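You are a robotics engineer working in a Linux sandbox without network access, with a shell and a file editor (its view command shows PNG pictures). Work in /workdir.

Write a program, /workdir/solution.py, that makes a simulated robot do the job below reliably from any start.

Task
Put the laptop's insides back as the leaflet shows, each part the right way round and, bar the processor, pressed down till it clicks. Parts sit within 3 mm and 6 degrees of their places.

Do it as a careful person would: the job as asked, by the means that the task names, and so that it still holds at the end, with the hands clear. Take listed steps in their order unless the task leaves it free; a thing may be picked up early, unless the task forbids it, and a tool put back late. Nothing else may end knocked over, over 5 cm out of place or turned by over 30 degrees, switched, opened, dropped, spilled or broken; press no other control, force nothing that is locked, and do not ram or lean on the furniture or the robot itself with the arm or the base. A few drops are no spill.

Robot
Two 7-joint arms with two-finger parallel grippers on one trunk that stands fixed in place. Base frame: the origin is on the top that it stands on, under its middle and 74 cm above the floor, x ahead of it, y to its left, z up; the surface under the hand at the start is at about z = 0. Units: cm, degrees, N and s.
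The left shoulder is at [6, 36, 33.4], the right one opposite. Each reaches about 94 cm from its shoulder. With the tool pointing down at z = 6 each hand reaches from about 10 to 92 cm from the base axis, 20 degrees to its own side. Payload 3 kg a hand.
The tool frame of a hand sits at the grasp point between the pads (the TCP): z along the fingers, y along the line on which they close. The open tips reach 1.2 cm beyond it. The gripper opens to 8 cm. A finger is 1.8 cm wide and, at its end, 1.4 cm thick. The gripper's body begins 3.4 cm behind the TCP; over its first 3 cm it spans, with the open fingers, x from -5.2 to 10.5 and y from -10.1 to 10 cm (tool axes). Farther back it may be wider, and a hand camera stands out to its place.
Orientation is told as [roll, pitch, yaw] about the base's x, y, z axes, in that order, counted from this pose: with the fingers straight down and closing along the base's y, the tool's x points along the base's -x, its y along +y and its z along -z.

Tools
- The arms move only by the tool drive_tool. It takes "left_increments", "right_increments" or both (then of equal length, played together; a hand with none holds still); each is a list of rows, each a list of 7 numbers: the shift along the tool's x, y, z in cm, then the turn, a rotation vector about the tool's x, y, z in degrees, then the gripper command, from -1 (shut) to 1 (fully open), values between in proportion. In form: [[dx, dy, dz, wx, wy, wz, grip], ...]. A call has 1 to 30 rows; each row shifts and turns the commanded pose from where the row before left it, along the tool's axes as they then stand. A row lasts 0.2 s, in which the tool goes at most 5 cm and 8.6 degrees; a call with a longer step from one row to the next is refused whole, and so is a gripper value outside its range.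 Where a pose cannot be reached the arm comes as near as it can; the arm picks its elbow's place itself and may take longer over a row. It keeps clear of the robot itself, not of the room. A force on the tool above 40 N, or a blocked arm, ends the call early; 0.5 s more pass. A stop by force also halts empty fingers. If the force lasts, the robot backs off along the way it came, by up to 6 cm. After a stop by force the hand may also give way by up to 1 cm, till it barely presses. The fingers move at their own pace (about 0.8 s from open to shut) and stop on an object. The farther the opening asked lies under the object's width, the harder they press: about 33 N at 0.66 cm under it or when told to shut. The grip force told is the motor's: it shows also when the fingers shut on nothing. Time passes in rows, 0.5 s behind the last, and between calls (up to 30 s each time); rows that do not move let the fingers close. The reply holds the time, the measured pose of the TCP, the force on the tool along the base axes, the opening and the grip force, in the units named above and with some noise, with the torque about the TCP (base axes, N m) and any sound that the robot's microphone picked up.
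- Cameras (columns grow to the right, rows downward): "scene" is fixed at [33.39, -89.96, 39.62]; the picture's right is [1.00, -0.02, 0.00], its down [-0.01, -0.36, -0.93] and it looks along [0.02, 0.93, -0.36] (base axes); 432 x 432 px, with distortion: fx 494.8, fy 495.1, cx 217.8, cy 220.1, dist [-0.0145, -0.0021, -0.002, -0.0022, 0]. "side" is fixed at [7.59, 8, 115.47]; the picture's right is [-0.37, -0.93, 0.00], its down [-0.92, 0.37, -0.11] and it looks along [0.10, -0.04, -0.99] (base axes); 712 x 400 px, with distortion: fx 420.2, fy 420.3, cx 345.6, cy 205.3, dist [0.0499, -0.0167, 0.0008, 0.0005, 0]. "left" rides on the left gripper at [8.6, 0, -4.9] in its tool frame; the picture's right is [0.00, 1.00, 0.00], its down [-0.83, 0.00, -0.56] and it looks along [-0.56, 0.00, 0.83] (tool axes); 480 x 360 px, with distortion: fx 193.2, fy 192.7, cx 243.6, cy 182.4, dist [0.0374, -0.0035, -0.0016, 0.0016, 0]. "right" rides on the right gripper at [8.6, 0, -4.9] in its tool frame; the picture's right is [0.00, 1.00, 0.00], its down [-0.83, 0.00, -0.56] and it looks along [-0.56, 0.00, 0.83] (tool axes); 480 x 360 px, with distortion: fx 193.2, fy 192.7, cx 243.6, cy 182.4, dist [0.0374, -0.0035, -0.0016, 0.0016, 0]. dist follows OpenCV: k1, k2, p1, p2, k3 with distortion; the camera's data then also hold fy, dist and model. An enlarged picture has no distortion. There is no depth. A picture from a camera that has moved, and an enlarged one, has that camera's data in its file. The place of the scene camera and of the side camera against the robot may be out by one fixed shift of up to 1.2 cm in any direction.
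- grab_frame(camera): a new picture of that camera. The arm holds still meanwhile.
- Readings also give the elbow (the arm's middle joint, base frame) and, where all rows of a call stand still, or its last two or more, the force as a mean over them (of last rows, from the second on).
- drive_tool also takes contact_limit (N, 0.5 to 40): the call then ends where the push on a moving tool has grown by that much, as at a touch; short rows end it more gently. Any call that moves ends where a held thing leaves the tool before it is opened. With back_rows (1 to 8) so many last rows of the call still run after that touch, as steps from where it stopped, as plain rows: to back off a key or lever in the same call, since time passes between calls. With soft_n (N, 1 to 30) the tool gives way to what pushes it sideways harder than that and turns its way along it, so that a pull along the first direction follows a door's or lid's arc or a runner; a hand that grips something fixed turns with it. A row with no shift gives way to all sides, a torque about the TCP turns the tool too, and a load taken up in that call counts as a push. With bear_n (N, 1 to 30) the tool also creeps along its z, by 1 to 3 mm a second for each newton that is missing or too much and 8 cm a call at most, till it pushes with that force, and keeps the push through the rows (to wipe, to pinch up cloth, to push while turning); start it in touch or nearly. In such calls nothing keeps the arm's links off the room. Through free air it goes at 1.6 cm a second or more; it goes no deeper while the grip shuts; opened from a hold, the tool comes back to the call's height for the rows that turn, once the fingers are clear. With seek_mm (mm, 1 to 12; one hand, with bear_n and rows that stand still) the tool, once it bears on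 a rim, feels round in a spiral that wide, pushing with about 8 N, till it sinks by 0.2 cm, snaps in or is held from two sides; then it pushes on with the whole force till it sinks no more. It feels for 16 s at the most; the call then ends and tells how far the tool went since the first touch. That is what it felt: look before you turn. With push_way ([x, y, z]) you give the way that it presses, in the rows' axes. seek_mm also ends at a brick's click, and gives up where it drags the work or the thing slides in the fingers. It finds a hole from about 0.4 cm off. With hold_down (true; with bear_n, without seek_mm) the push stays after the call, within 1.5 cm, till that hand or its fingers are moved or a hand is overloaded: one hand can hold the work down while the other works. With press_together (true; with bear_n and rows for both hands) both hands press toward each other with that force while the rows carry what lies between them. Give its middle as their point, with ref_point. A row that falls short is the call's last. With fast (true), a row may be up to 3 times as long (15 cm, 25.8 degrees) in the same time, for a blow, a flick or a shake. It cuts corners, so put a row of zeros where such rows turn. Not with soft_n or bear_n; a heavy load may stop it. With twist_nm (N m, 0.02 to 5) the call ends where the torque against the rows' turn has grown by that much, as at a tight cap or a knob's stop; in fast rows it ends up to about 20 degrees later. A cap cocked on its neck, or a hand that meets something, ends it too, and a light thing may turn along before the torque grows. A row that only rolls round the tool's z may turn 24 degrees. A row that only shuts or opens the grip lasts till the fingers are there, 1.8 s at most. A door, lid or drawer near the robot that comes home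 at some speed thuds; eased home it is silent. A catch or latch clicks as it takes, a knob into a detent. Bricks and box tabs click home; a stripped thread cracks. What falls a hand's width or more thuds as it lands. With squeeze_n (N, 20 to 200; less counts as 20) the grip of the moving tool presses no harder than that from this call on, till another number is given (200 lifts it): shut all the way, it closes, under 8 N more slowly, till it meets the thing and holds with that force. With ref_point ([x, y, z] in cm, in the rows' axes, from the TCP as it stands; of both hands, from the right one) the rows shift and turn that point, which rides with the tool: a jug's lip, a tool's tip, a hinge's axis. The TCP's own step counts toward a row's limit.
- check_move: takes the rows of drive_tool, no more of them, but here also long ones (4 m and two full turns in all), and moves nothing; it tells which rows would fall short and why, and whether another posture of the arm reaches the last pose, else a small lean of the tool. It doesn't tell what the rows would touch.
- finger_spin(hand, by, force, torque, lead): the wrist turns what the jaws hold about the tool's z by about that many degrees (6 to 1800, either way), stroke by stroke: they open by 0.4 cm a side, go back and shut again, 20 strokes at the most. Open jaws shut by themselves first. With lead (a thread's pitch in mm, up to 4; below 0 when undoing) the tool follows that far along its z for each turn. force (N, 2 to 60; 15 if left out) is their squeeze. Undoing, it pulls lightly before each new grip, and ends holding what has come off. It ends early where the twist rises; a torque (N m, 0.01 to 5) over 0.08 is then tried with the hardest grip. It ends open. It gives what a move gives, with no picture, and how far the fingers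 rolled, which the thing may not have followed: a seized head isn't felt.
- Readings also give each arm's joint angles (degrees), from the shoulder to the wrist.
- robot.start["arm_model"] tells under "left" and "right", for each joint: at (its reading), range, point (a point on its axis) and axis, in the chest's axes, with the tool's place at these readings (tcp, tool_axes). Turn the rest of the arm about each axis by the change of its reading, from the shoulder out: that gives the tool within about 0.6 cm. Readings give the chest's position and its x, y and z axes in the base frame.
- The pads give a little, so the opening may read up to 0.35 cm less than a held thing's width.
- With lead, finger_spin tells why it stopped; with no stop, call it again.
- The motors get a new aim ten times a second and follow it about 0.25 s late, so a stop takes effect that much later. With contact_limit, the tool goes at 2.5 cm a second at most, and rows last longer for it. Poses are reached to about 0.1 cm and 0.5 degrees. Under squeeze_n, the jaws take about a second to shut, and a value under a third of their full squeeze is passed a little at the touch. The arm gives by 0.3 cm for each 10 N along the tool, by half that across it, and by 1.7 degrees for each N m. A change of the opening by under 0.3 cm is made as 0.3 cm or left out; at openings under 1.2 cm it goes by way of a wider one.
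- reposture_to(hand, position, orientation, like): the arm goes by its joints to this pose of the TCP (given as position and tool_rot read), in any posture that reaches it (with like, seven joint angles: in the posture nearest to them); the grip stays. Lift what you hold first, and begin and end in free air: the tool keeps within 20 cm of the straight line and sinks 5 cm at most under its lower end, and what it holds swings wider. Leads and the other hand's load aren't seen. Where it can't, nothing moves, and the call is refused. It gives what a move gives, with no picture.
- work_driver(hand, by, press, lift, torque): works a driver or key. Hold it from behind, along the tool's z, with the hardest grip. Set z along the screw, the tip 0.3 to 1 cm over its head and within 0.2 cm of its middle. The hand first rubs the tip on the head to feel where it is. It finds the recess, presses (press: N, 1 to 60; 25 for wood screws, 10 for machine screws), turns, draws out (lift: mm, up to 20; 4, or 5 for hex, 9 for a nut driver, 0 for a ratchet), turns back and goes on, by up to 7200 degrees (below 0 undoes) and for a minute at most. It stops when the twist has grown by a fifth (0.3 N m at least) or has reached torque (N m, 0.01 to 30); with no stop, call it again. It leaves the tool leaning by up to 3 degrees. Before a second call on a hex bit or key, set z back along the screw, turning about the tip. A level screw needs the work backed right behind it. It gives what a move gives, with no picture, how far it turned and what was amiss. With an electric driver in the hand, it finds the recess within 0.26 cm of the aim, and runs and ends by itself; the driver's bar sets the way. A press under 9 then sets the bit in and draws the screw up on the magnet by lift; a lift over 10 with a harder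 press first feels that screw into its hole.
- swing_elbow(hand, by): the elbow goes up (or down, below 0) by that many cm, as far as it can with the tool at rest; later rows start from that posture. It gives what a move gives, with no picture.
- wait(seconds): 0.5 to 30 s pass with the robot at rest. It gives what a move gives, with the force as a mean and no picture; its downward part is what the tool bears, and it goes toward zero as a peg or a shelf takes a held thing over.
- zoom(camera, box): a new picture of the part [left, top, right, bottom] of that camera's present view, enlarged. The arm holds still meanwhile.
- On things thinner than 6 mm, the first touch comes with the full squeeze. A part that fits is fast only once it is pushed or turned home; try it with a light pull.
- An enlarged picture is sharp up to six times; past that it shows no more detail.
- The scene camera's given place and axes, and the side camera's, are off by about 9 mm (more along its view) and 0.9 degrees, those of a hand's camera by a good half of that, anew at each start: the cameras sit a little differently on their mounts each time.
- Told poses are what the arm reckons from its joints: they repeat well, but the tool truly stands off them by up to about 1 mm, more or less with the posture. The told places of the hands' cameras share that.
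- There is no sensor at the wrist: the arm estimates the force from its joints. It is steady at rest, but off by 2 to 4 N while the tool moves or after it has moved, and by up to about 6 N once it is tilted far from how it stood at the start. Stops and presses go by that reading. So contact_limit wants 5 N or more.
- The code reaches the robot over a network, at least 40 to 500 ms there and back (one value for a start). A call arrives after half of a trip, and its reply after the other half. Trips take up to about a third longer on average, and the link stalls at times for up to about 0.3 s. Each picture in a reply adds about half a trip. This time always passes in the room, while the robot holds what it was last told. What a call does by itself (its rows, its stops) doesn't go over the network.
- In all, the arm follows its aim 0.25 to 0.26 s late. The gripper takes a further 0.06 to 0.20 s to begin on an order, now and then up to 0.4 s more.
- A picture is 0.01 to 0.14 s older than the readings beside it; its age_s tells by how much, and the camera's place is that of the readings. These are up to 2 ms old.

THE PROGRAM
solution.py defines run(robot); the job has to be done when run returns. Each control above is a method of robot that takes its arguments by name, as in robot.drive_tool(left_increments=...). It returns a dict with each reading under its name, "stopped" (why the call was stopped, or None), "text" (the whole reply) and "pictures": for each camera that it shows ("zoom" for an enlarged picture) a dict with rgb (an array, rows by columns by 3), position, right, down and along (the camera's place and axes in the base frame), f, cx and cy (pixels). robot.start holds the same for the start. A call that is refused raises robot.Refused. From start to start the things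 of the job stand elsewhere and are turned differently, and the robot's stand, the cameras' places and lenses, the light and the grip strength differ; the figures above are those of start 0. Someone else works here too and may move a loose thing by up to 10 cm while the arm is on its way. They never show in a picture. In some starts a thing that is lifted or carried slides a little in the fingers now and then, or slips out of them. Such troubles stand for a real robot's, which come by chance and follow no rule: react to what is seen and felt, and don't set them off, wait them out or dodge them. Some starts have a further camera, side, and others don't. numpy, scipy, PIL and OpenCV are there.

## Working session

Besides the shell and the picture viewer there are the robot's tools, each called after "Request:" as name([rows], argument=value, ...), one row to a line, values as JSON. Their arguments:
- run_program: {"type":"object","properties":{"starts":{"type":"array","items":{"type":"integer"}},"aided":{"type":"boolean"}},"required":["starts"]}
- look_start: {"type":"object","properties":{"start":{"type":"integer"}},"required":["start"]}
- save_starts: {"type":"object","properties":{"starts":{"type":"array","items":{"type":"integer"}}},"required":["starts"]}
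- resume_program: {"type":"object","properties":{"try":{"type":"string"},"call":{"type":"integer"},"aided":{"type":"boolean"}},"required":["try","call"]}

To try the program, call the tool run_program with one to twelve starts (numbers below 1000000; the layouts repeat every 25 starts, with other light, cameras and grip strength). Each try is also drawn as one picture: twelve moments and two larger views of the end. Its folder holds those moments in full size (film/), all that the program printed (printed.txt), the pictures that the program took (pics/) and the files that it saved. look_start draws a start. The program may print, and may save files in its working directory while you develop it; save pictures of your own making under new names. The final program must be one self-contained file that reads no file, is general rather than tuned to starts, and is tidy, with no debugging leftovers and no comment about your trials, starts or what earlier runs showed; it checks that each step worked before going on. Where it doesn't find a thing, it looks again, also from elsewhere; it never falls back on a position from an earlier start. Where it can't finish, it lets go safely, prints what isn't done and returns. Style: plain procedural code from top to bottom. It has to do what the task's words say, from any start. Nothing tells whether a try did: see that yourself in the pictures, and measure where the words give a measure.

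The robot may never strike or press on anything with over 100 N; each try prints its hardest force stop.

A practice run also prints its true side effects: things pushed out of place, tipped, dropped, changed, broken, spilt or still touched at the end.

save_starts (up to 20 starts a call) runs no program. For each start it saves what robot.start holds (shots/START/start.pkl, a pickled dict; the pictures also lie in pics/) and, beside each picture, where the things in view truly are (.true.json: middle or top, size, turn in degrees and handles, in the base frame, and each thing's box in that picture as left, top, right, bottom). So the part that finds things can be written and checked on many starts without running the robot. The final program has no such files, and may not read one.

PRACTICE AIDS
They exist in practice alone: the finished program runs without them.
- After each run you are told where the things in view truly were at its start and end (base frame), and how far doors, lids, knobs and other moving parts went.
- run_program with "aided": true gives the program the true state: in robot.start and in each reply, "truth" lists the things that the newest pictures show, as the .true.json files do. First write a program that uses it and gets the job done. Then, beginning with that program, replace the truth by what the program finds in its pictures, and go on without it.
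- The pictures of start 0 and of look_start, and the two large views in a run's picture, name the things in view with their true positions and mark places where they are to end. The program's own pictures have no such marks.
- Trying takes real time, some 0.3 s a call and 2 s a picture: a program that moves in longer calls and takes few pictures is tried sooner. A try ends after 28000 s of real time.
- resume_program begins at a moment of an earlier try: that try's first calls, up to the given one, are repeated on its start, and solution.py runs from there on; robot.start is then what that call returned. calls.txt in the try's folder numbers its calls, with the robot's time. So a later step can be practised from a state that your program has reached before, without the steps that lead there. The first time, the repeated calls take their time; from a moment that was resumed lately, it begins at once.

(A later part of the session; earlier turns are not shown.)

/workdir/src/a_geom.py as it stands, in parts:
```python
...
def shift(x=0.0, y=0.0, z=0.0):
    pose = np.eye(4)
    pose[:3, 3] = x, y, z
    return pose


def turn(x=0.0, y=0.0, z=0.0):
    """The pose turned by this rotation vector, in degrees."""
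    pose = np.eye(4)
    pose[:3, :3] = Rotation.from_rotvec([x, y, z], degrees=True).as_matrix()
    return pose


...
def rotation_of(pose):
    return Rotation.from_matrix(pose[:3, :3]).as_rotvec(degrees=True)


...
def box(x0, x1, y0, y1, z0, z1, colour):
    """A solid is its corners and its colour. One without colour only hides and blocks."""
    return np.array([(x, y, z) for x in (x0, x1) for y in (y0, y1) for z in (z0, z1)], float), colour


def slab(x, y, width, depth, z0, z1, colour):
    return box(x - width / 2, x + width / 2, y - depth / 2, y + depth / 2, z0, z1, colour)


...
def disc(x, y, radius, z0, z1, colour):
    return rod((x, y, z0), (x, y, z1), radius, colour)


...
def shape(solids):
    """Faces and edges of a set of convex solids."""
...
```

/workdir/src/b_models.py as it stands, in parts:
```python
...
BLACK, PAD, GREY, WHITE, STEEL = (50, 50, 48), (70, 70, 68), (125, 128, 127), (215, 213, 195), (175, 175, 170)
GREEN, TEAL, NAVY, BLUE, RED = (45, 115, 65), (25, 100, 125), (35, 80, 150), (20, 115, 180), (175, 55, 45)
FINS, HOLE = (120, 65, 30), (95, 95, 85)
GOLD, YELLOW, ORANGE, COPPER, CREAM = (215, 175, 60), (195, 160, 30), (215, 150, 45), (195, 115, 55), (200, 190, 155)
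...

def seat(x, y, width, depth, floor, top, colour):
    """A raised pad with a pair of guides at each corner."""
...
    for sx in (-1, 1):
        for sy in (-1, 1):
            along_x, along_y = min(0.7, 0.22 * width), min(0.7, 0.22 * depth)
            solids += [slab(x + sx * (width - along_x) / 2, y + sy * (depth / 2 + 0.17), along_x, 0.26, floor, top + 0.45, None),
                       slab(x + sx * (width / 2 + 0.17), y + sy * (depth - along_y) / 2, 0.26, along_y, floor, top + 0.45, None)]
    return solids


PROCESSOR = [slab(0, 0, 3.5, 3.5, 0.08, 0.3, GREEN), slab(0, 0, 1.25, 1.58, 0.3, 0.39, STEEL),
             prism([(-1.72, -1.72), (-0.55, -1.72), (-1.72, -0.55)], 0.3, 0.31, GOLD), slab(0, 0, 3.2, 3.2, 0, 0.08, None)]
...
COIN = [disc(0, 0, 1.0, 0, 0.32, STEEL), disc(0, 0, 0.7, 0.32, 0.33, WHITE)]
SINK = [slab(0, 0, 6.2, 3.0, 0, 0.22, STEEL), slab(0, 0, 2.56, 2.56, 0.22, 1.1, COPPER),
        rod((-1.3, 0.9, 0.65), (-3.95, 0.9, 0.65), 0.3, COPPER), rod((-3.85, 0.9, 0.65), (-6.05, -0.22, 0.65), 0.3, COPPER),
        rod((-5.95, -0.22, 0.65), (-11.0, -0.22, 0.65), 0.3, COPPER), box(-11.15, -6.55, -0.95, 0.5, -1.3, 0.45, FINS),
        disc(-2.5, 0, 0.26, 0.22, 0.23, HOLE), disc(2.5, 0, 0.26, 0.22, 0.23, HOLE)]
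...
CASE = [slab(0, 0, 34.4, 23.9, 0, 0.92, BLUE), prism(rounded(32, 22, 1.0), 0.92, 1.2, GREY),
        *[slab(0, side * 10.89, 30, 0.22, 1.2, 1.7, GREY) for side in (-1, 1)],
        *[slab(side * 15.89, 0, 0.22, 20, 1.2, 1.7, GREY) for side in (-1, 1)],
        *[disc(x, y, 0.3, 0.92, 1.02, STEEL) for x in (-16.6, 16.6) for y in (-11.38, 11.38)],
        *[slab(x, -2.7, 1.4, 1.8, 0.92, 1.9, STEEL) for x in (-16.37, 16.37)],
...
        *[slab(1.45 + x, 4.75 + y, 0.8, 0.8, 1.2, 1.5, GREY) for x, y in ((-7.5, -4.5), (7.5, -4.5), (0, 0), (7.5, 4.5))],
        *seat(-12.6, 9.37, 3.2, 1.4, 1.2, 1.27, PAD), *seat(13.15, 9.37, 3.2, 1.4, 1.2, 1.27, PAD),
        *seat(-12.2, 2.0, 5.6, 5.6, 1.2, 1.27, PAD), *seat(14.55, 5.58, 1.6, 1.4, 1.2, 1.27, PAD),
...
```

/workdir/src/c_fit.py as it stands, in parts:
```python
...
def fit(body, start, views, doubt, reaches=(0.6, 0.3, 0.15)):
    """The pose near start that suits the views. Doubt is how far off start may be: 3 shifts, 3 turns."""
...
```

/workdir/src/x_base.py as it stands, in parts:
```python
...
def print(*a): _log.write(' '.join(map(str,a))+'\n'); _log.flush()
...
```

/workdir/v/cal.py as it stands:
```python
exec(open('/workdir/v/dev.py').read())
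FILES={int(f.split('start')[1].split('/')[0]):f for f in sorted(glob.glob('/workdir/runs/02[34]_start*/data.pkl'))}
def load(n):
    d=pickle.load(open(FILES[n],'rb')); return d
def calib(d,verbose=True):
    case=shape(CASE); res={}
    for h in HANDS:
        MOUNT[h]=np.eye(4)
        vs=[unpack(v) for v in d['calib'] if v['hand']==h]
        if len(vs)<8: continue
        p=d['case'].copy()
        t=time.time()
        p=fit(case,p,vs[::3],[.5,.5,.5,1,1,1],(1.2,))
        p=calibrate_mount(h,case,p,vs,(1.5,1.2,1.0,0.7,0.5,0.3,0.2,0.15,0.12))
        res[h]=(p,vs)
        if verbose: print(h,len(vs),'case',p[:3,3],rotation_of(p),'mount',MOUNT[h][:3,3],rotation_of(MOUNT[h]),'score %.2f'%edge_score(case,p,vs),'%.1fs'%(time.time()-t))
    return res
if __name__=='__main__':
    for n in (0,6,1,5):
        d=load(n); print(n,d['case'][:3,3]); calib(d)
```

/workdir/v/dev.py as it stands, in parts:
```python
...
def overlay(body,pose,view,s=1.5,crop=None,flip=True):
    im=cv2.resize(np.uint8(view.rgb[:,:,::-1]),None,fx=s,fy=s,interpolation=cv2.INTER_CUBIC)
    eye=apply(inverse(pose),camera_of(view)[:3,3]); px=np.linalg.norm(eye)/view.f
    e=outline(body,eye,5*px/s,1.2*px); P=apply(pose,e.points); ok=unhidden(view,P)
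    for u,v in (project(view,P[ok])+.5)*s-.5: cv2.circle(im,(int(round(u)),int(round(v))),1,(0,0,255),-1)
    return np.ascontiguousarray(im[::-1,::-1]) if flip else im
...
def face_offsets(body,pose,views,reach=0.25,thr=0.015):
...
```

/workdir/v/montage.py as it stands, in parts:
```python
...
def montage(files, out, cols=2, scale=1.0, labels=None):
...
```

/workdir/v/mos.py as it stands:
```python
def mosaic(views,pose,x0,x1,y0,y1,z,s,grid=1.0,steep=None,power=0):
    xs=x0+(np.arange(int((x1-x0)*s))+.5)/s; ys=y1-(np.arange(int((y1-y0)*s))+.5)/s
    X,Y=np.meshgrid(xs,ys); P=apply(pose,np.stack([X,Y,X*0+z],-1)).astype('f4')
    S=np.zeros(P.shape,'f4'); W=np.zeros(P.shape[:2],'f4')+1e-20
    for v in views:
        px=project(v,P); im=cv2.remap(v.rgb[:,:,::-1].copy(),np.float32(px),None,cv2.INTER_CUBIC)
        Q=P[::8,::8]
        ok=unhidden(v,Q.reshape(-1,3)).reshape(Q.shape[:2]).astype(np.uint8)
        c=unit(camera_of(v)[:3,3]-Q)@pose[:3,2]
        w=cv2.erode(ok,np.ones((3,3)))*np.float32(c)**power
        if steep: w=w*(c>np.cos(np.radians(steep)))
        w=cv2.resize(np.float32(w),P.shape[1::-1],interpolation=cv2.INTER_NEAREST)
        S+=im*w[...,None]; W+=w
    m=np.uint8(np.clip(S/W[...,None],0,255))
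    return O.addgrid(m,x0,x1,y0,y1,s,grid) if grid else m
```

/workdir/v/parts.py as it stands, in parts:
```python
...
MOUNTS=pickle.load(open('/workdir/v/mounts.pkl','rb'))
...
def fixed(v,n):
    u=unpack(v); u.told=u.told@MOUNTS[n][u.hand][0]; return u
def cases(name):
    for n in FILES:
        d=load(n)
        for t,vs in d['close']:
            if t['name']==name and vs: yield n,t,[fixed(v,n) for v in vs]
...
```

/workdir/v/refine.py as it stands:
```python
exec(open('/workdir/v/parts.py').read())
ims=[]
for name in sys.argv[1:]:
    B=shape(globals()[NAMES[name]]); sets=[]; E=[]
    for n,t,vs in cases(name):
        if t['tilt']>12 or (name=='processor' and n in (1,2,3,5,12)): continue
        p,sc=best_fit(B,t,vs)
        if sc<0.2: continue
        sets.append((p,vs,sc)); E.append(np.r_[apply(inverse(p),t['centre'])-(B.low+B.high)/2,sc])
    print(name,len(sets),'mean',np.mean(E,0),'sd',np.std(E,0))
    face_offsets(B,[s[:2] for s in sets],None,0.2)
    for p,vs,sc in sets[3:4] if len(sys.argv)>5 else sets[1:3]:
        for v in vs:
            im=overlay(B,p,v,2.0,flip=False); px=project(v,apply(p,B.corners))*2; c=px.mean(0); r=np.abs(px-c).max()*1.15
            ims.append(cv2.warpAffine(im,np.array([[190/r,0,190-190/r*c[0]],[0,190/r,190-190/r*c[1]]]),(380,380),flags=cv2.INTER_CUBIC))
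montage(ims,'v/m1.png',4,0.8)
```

```bash
cd /workdir; v/last; cat > /tmp/a.py <<'P'
exec(open('/workdir/v/parts.py').read())
d=pickle.load(open('runs/025_start5/data.pkl','rb'))['v']
print([(i,a,b,c) for i,(a,b,c,v) in enumerate(d)][::2])
ims=[d[i][3]['rgb'][::-1,::-1,::-1].copy() for i in range(len(d))]
sel=[2,3,4,9,10,11]
n=[i for i in range(len(d)) if d[i][0]=='case']; sel+=n[1:3]+[n[-3]]
montage([ims[i] for i in sel],'v/m1.png',3,1.0,sel)
P
python3 /tmp/a.py
```

```text
skip board 90 44 0.5400135643306352
skip case 180 -10 -3.2924494092211063
skip case 90 44 0.8681978335188276
[(0, 'board', 0, 0), (2, 'board', 0, 0), (4, 'board', 0, 0), (6, 'board', -90, 0), (8, 'board', -90, 0), (10, 'board', -90, 0), (12, 'board', 180, -10), (14, 'board', 180, -10), (16, 'board', 180, -10), (18, 'board', 0, -15), (20, 'board', 0, -15), (22, 'board', 0, -15), (24, 'case', 0, 0), (26, 'case', 0, 0), (28, 'case', -90, 0), (30, 'case', -90, 0), (32, 'case', 0, -15), (34, 'case', 0, -15)]
```

View /workdir/v/m1.png

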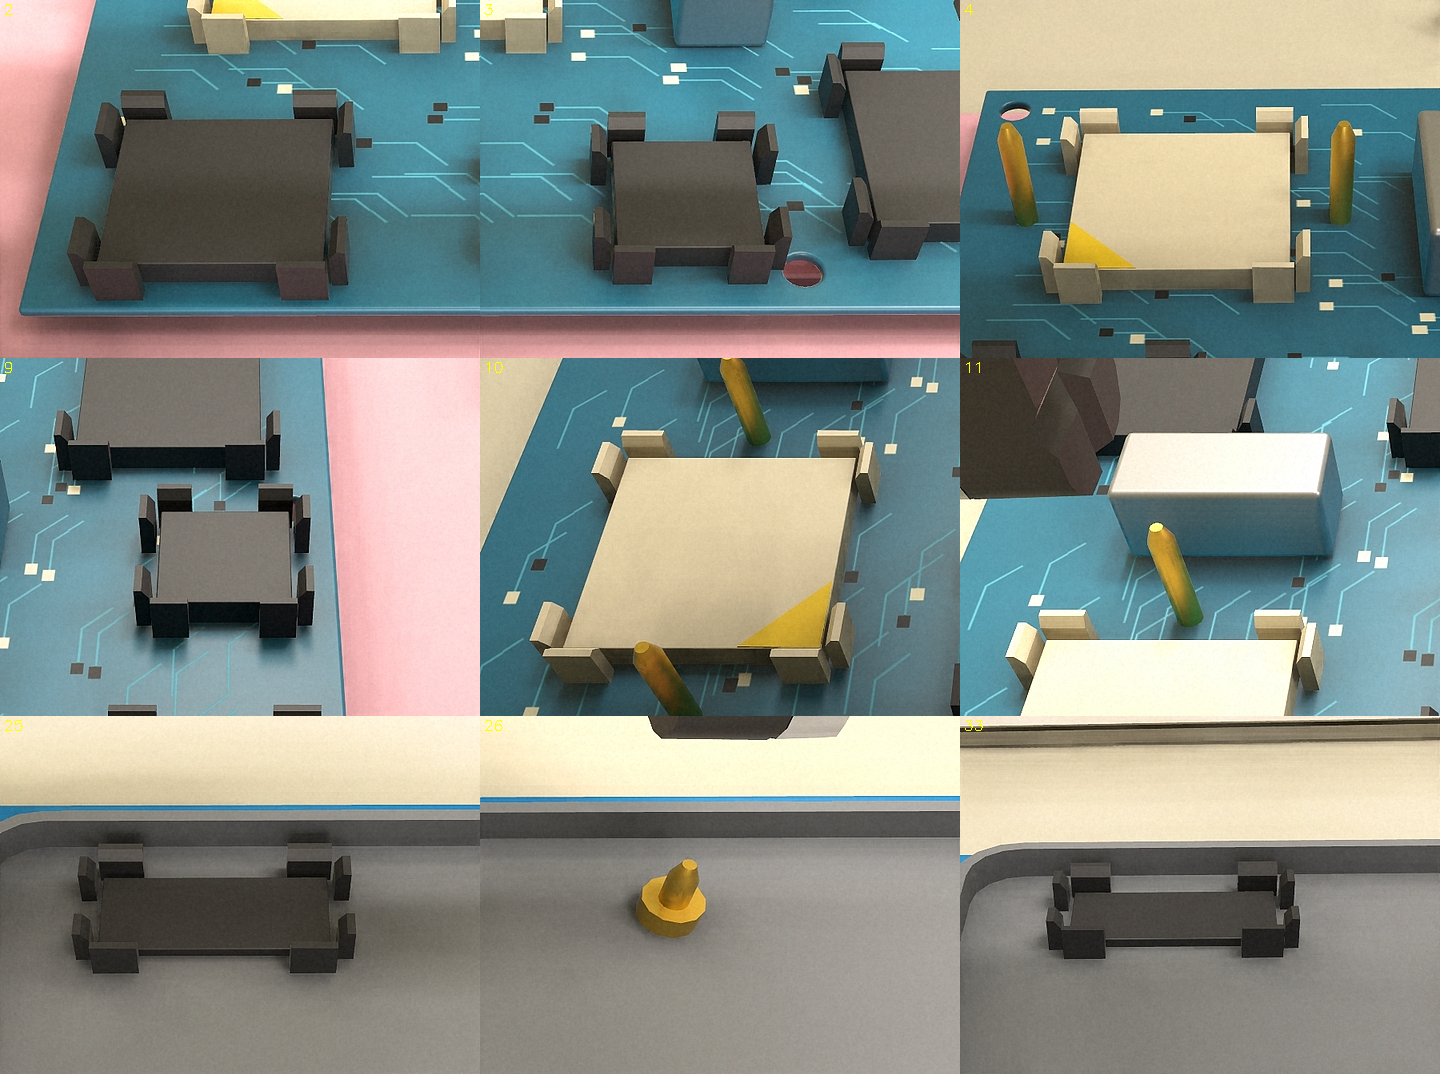

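```bash
cd /workdir; cat > /tmp/a.py <<'P'
exec(open('/workdir/v/parts.py').read())
d=pickle.load(open('runs/025_start5/data.pkl','rb'))['v']
def gseat(x,y,w,dp,floor,top,col,gh,L):
    S=[slab(x,y,w-.06,dp-.06,floor,top,col)]
    for sx in (-1,1):
        for sy in (-1,1):
            S+=[slab(x+sx*(w-L)/2,y+sy*(dp/2+0.21),L,0.1,floor,top+gh,col),slab(x+sx*(w/2+0.21),y+sy*(dp-L)/2,0.1,L,floor,top+gh,col)]
    return S
core=[slab(0,0,17,10.5,0,0.15,TEAL),slab(-0.44,1.25,1.38,2.98,0.15,1.3,STEEL),*[disc(-4.85+x,1.65,0.17,0.15,1.6,GOLD) for x in (-2.5,2.5)],
 *[disc(x,y,0.27,0.15,0.16,HOLE) for x,y in ((-7.86,4.58),(7.9,0.08),(0.32,-4.61))],
 slab(4.58,2.97,6.74,2.94,.15,.5,PAD),slab(4.58,-2.66,6.74,2.94,.15,.5,PAD)]
B=shape(core+gseat(-4.85,1.65,3.5,3.5,.15,.5,CREAM,.25,.6)+gseat(-6.04,-3.48,3,2.7,.15,.5,PAD,.25,.6)+gseat(-1.25,-3.58,2,2,.15,.5,PAD,.25,.5))
vs=[fixed(v,5) for a,b,c,v in d if a=='board']
p=fit(B,shift(45.92,23.45,0.8)@turn(z=-90),vs,[.3,.3,.3,1,1,1],(.3,.15,.1))
print(p[:3,3],rotation_of(p))
face_offsets(B,p,vs,0.12)
C=shape(CASE[:2]+[disc(-6.41,9.33,.42,1.2,1.5,GOLD),disc(-6.41,9.33,.2,1.5,1.9,GOLD),disc(-6.41,9.33,.1,2.2,2.25,GOLD)]+gseat(-12.6,9.37,3.2,1.4,1.2,1.28,PAD,.4,.55)+gseat(-12.2,2,5.6,5.6,1.2,1.28,PAD,.4,.7)[:1])
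vc=[fixed(v,5) for a,b,c,v in d if a=='case']
q=fit(C,MOUNTS[5]['left'][1],vc,[.1,.1,.1,.2,.2,.2],(.15,.1))
face_offsets(C,q,vc,0.15)
montage([overlay(B,p,vs[3],1.5),overlay(B,p,vs[10],1.5),overlay(C,q,vc[1],1.5),overlay(C,q,vc[2],1.5)],'v/m1.png',2)
P
python3 /tmp/a.py | awk 'NR<20 || (NR>27 && NR<33) || NR>37'
```

```text
[45.91 23.45  0.81] [ -0.15   0.26 -90.06]
  0 [0.  0.  0.1] x0=-8.50 x1=8.47(-0.03) y0=-5.20(+0.05) y1=5.27(+0.02) z0=-0.00 z1=0.10(-0.05)
  1 [-0.4  1.2  0.7] x0=-1.11(+0.02) x1=0.24 y0=-0.25 y1=2.70(-0.04) z0=0.21(+0.06) z1=1.31
  2 [-7.4  1.6  0.9] cxy=[-7.33  1.62] dr=0.01 z0=0.16 z1=1.63(+0.03)
  3 [-2.3  1.6  0.9] cxy=[-2.34  1.63] dr=0.01 z0=0.16 z1=1.65(+0.05)
  4 [-7.9  4.6  0.2] cxy=[-7.91  4.56] dr=-0.03 z1=0.06(-0.10)
  5 [7.9 0.1 0.2] cxy=[7.88 0.1 ] dr=-0.05 z1=0.03(-0.13)
  6 [ 0.3 -4.6  0.2] cxy=[ 0.29 -4.58] dr=-0.02 z1=0.06(-0.10)
  7 [4.6 3.  0.3] x0=1.23(+0.02) x1=7.91(-0.04) y0=1.48(-0.02) y1=4.36(-0.08) z0=0.14 z1=0.53(+0.03)
  8 [ 4.6 -2.7  0.3] x0=1.22 x1=7.93(-0.02) y0=-4.14 y1=-1.21(-0.02) z0=0.13(-0.02) z1=0.49
  9 [-4.9  1.6  0.3] x0=-6.53(+0.04) x1=-3.13 y0=-0.07 y1=3.33(-0.04) z0=0.14 z1=0.53(+0.03)
  10 [-6.3 -0.3  0.4] x0=-6.59 x1=-5.96(+0.04) y0=-0.38(-0.02) y1=-0.26 z0=0.12(-0.03) z1=0.78(+0.03)
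  11 [-6.8  0.2  0.4] x0=-6.84(+0.02) x1=-6.71(+0.05) y0=-0.13(-0.03) y1=0.47(-0.03) z1=0.79(+0.04)
  12 [-6.3  3.6  0.4] x0=-6.59 x1=-5.95(+0.05) y0=3.52(-0.04) y1=3.62(-0.04) z1=0.83(+0.08)
  13 [-6.8  3.1  0.4] x0=-6.83(+0.03) x1=-6.73(+0.03) y1=3.37(-0.03) z1=0.81(+0.06)
  14 [-3.4 -0.3  0.4] x0=-3.70 x1=-3.09 y0=-0.38(-0.02) y1=-0.25 z0=0.14 z1=0.79(+0.04)
  15 [-2.9  0.2  0.4] x0=-2.96(-0.02) x1=-2.84 y0=-0.12(-0.02) y1=0.50 z0=0.13(-0.02) z1=0.81(+0.06)
  16 [-3.4  3.6  0.4] x0=-3.71 x1=-3.08(+0.02) y0=3.55 y1=3.63(-0.03) z0=0.17(+0.02) z1=0.81(+0.06)
  17 [-2.9  3.1  0.4] x0=-2.98(-0.04) x1=-2.84 y0=2.76(-0.04) y1=3.37(-0.03) z0=0.15 z1=0.83(+0.08)
  26 [-4.3 -2.4  0.4] x0=-4.47(-0.09) x1=-4.29 y0=-2.73 y1=-2.13 z0=0.12(-0.03) z1=0.80(+0.05)
  27 [-1.2 -3.6  0.3] x0=-2.23 x1=-0.29 y0=-4.52(+0.03) y1=-2.63(-0.02) z0=0.13(-0.02) z1=0.51
  28 [-2.  -4.8  0.4] x0=-2.24 x1=-1.74 y0=-4.81(+0.03) y1=-4.62(+0.12) z0=0.11(-0.04) z1=0.70(-0.05)
  29 [-2.5 -4.3  0.4] x0=-2.49(+0.02) x1=-2.29(+0.12) y0=-4.58 y1=-4.07 z0=0.13(-0.02) z1=0.76
  30 [-2.  -2.4  0.4] x0=-2.25 x1=-1.73(+0.02) y0=-2.41 y1=-2.33 z0=0.12(-0.03) z1=0.80(+0.05)
  0 [0.  0.  0.5] x0=-17.21 y1=11.94 z1=0.88(-0.04)
  1 [-0.   0.   1.1] cxy=[-0.11 -0.06] dr=0.14 z1=1.01(-0.19)
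  2 [-6.4  9.3  1.3] cxy=[-6.41  9.32] dr=-0.00 z0=1.20 z1=1.48(-0.02)
  3 [-6.4  9.3  1.7] cxy=[-6.41  9.32] dr=-0.01 z0=1.49
  4 [-6.4  9.3  2.2] cxy=[-6.41  9.32] dr=-0.01
  5 [-12.6   9.4   1.2] x0=-14.16 x1=-11.04 y0=8.67(-0.03) y1=10.04 z0=1.22(+0.02) z1=1.27
  6 [-13.9   8.5   1.4] x0=-14.39(-0.19) x1=-13.62(+0.03) y0=8.43(+0.02) z0=1.17(-0.03) z1=1.68
  7 [-14.4   8.9   1.4] x0=-14.44(+0.02) x1=-14.32(+0.04) y0=8.67
  8 [-13.9  10.3   1.4] x0=-14.20 x1=-13.60(+0.05) y0=10.15(-0.08) y1=10.40(+0.07) z0=1.23(+0.03) z1=1.79(+0.11)
  9 [-14.4   9.8   1.4] x0=-14.44(+0.02) x1=-14.24(+0.12) y1=10.07
  10 [-11.3   8.5   1.4] x0=-11.62(-0.07) x1=-11.02(-0.02) y0=8.43(+0.02) z0=1.18(-0.02) z1=1.67
  11 [-10.8   8.9   1.4] x0=-10.87(-0.03) x1=-10.77(-0.03) y0=8.68 y1=9.03(-0.19) z0=1.17(-0.03) z1=1.69
  12 [-11.3  10.3   1.4] x0=-11.60(-0.05) x1=-10.73(+0.27) y0=10.16(-0.07) y1=10.32 z0=1.16(-0.04) z1=1.79(+0.11)
  13 [-10.8   9.8   1.4] x0=-10.96(-0.12) x1=-10.80(-0.06) y1=10.07 z1=1.75(+0.07)
  14 [-12.2   2.    1.2] x0=-14.97 x1=-9.43 y0=-0.80(-0.03) y1=4.76 z1=1.25(-0.03)
```

View /workdir/v/m1.png

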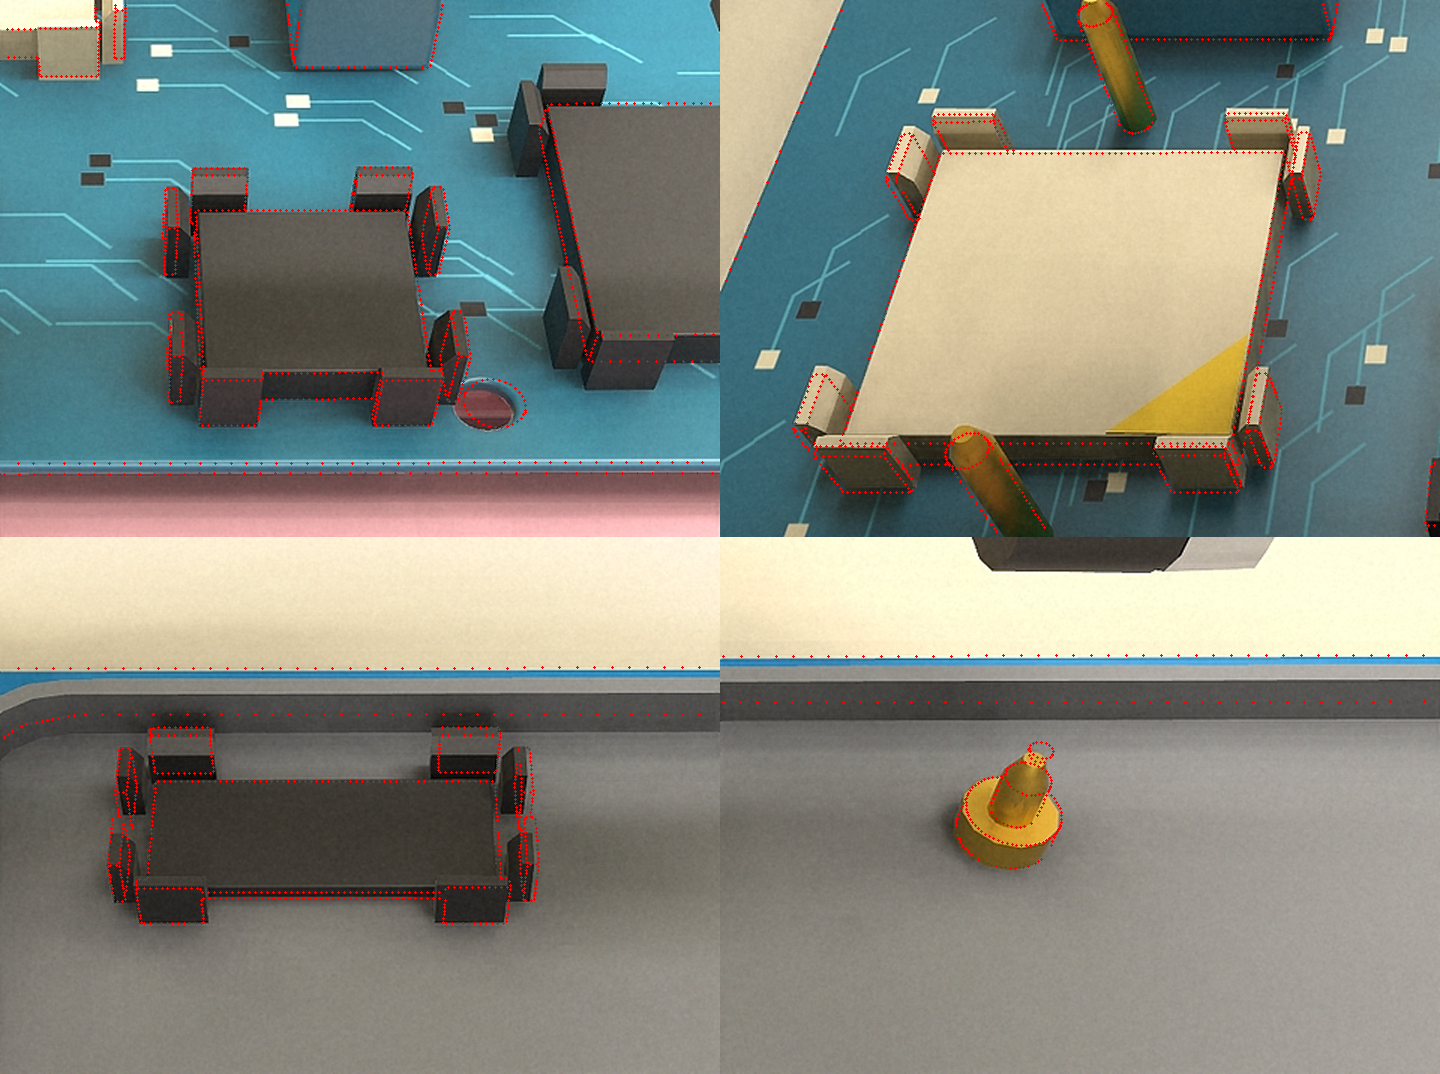

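```bash
cd /workdir; python3 - <<'P'
s=open('src/b_models.py').read()
a=s.index('def seat'); b=s.index('PROCESSOR = ')
s=s[:a]+'''def seat(x, y, width, depth, floor, top, guide_top, colour):
    """A raised pad with a pair of guides at each corner."""
    solids = [slab(x, y, width - 0.06, depth - 0.06, floor, top, colour)]
    along_x, along_y = min(0.6, width / 4), min(0.6, depth / 4)
    for sx in (-1, 1):
        for sy in (-1, 1):
            solids += [slab(x + sx * (width - along_x) / 2, y + sy * (depth / 2 + 0.16), along_x, 0.18, floor, guide_top, None),
                       slab(x + sx * (width / 2 + 0.16), y + sy * (depth - along_y) / 2, 0.18, along_y, floor, guide_top, None)]
    return solids


'''+s[b:]
a=s.index('BOARD = '); b=s.index('CASE = ')
s=s[:a]+'''BOARD = [slab(0, 0, 17, 10.5, 0, 0.13, TEAL), slab(-0.44, 1.23, 1.38, 2.97, 0.13, 1.31, STEEL),
         *[disc(-4.84 + x, 1.63, 0.17, 0.13, 1.75, GOLD) for x in (-2.5, 2.5)],
         *seat(-4.84, 1.63, 3.5, 3.5, 0.13, 0.52, 0.8, CREAM), *seat(4.57, 2.93, 6.8, 3.0, 0.13, 0.52, 0.8, PAD),
         *seat(4.57, -2.67, 6.8, 3.0, 0.13, 0.52, 0.8, PAD), *seat(-6.03, -3.48, 3.0, 2.7, 0.13, 0.52, 0.8, PAD),
         *seat(-1.26, -3.57, 2.0, 2.0, 0.13, 0.52, 0.8, PAD)]
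'''+s[b:]
s=s.replace("1.2, 1.27, PAD","1.2, 1.28, 1.68, PAD")
s=s.replace('''        *[disc(x, y, 0.42, 1.2, 1.5, GOLD) for x, y in ((-6.41, 9.33), (9.35, 4.83), (1.77, 0.14))],
''','''        *[disc(x, y, radius, 1.2, top, GOLD) for x, y in ((-6.41, 9.33), (9.35, 4.83), (1.77, 0.14))
          for radius, top in ((0.42, 1.5), (0.18, 2.1))],
''')
s=s.replace("box(-11.15, -6.55, -0.95, 0.5, -1.3, 0.45, FINS)","box(-11.17, -6.58, -0.94, 0.5, -1.25, 0.4, FINS)").replace("slab(0, 0, 2.56, 2.56, 0.22, 1.1, COPPER)","slab(0, 0, 2.55, 2.55, 0.22, 1.12, COPPER)")
open('src/b_models.py','w').write(s)
P
cat ex1.py | head -70; grep -n "def " lib0.py; sed -n 1,12p runs/020_start9/calls.txt | cut -c1-200
```

```text
def run(robot):
    st.robot=robot; note(robot.start)
    out={}
    h='right'
    F0=np.zeros(3)
    def reg(want,grip=-1):
        e=want-(np.array(st.last[h+'_force'])-F0)
        d=-e/26; n=np.linalg.norm(d)
        if n>0.4: d*=0.4/n
        p,R=pose(h)
        return note(robot.drive_tool(right_increments=[[*map(float,R.T@d/3),0,0,0,grip]]*3))
    R=rot((0,-8,0))
    edge=np.array([0.9,0,1.2])
    u=np.array([1.,0,0])
    for y in (11.0,13.05):
        c=np.array([47.95,y,1.2])-R@edge
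        move(h,c+[0,0,3],R,-1); move(h,c+[0,0,0.5],R,-1)
        down(h,1,-1,lim=5,step=0.05)
        for f in (5,5,20,35,35,35,20,5,5): brief(reg(np.array([0,0,f])),h)
        if y==11: shift(h,[0,0,3],-1,step=1)
    for i in range(3): reg(np.array([0,0,27.]))
    for i in range(14):
        r=reg(np.array([0,0,27.])-u*25)
        if r['stopped']: brief(r,h); break
        r=note(robot.wait(seconds=5))
        brief(r,h); print(tr('processor'))
    reg(np.array([0,0,15.]));reg(np.array([0,0,5.]));reg(np.array([0,0,0.]));shift(h,[0,0,4],-1,step=1)
    move(h,*cam_pose([46,13,15]))
    out['a']=zoom_at(h,[46,13,1],110)
    pickle.dump(out,open('ex1.pkl','wb'))
4:def rot(rpy): return Rot.from_euler('xyz',rpy,degrees=True).as_matrix()@R0
7:def note(r):
10:def pose(h):
12:def rows_to(h,p,R,grip,step=4.0,ang=8.0,frm=None):
22:def move(h,p,rpy=(0,0,0),grip=1,**kw):
30:def cam_pose(c,yaw=0,pitch=34):
32:def proj(pic,P):
36:def zoom_at(h,P,w,base=None):
42:def tr(name,cam='right'):
45:def brief(r,h): 
48:def down(h,dz,grip,lim=6,step=0.1,**kw):
51:def g(w): return w/4-1
52:def hold(h,grip,n=5,**kw):
54:def shift(h,d,grip,step=0.2,**kw):
59:def print(*a): _log.write(' '.join(map(str,a))+'\n'); _log.flush()
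1 1.3 s drive_tool
2 3.3 s drive_tool
3 5.3 s drive_tool
4 6.2 s drive_tool
5 9.5 s drive_tool
6 10.8 s wait
7 12.1 s drive_tool
8 13.7 s drive_tool
9 15.1 s drive_tool
10 16.4 s drive_tool
11 25.2 s wait
12 25.5 s grab_frame
```

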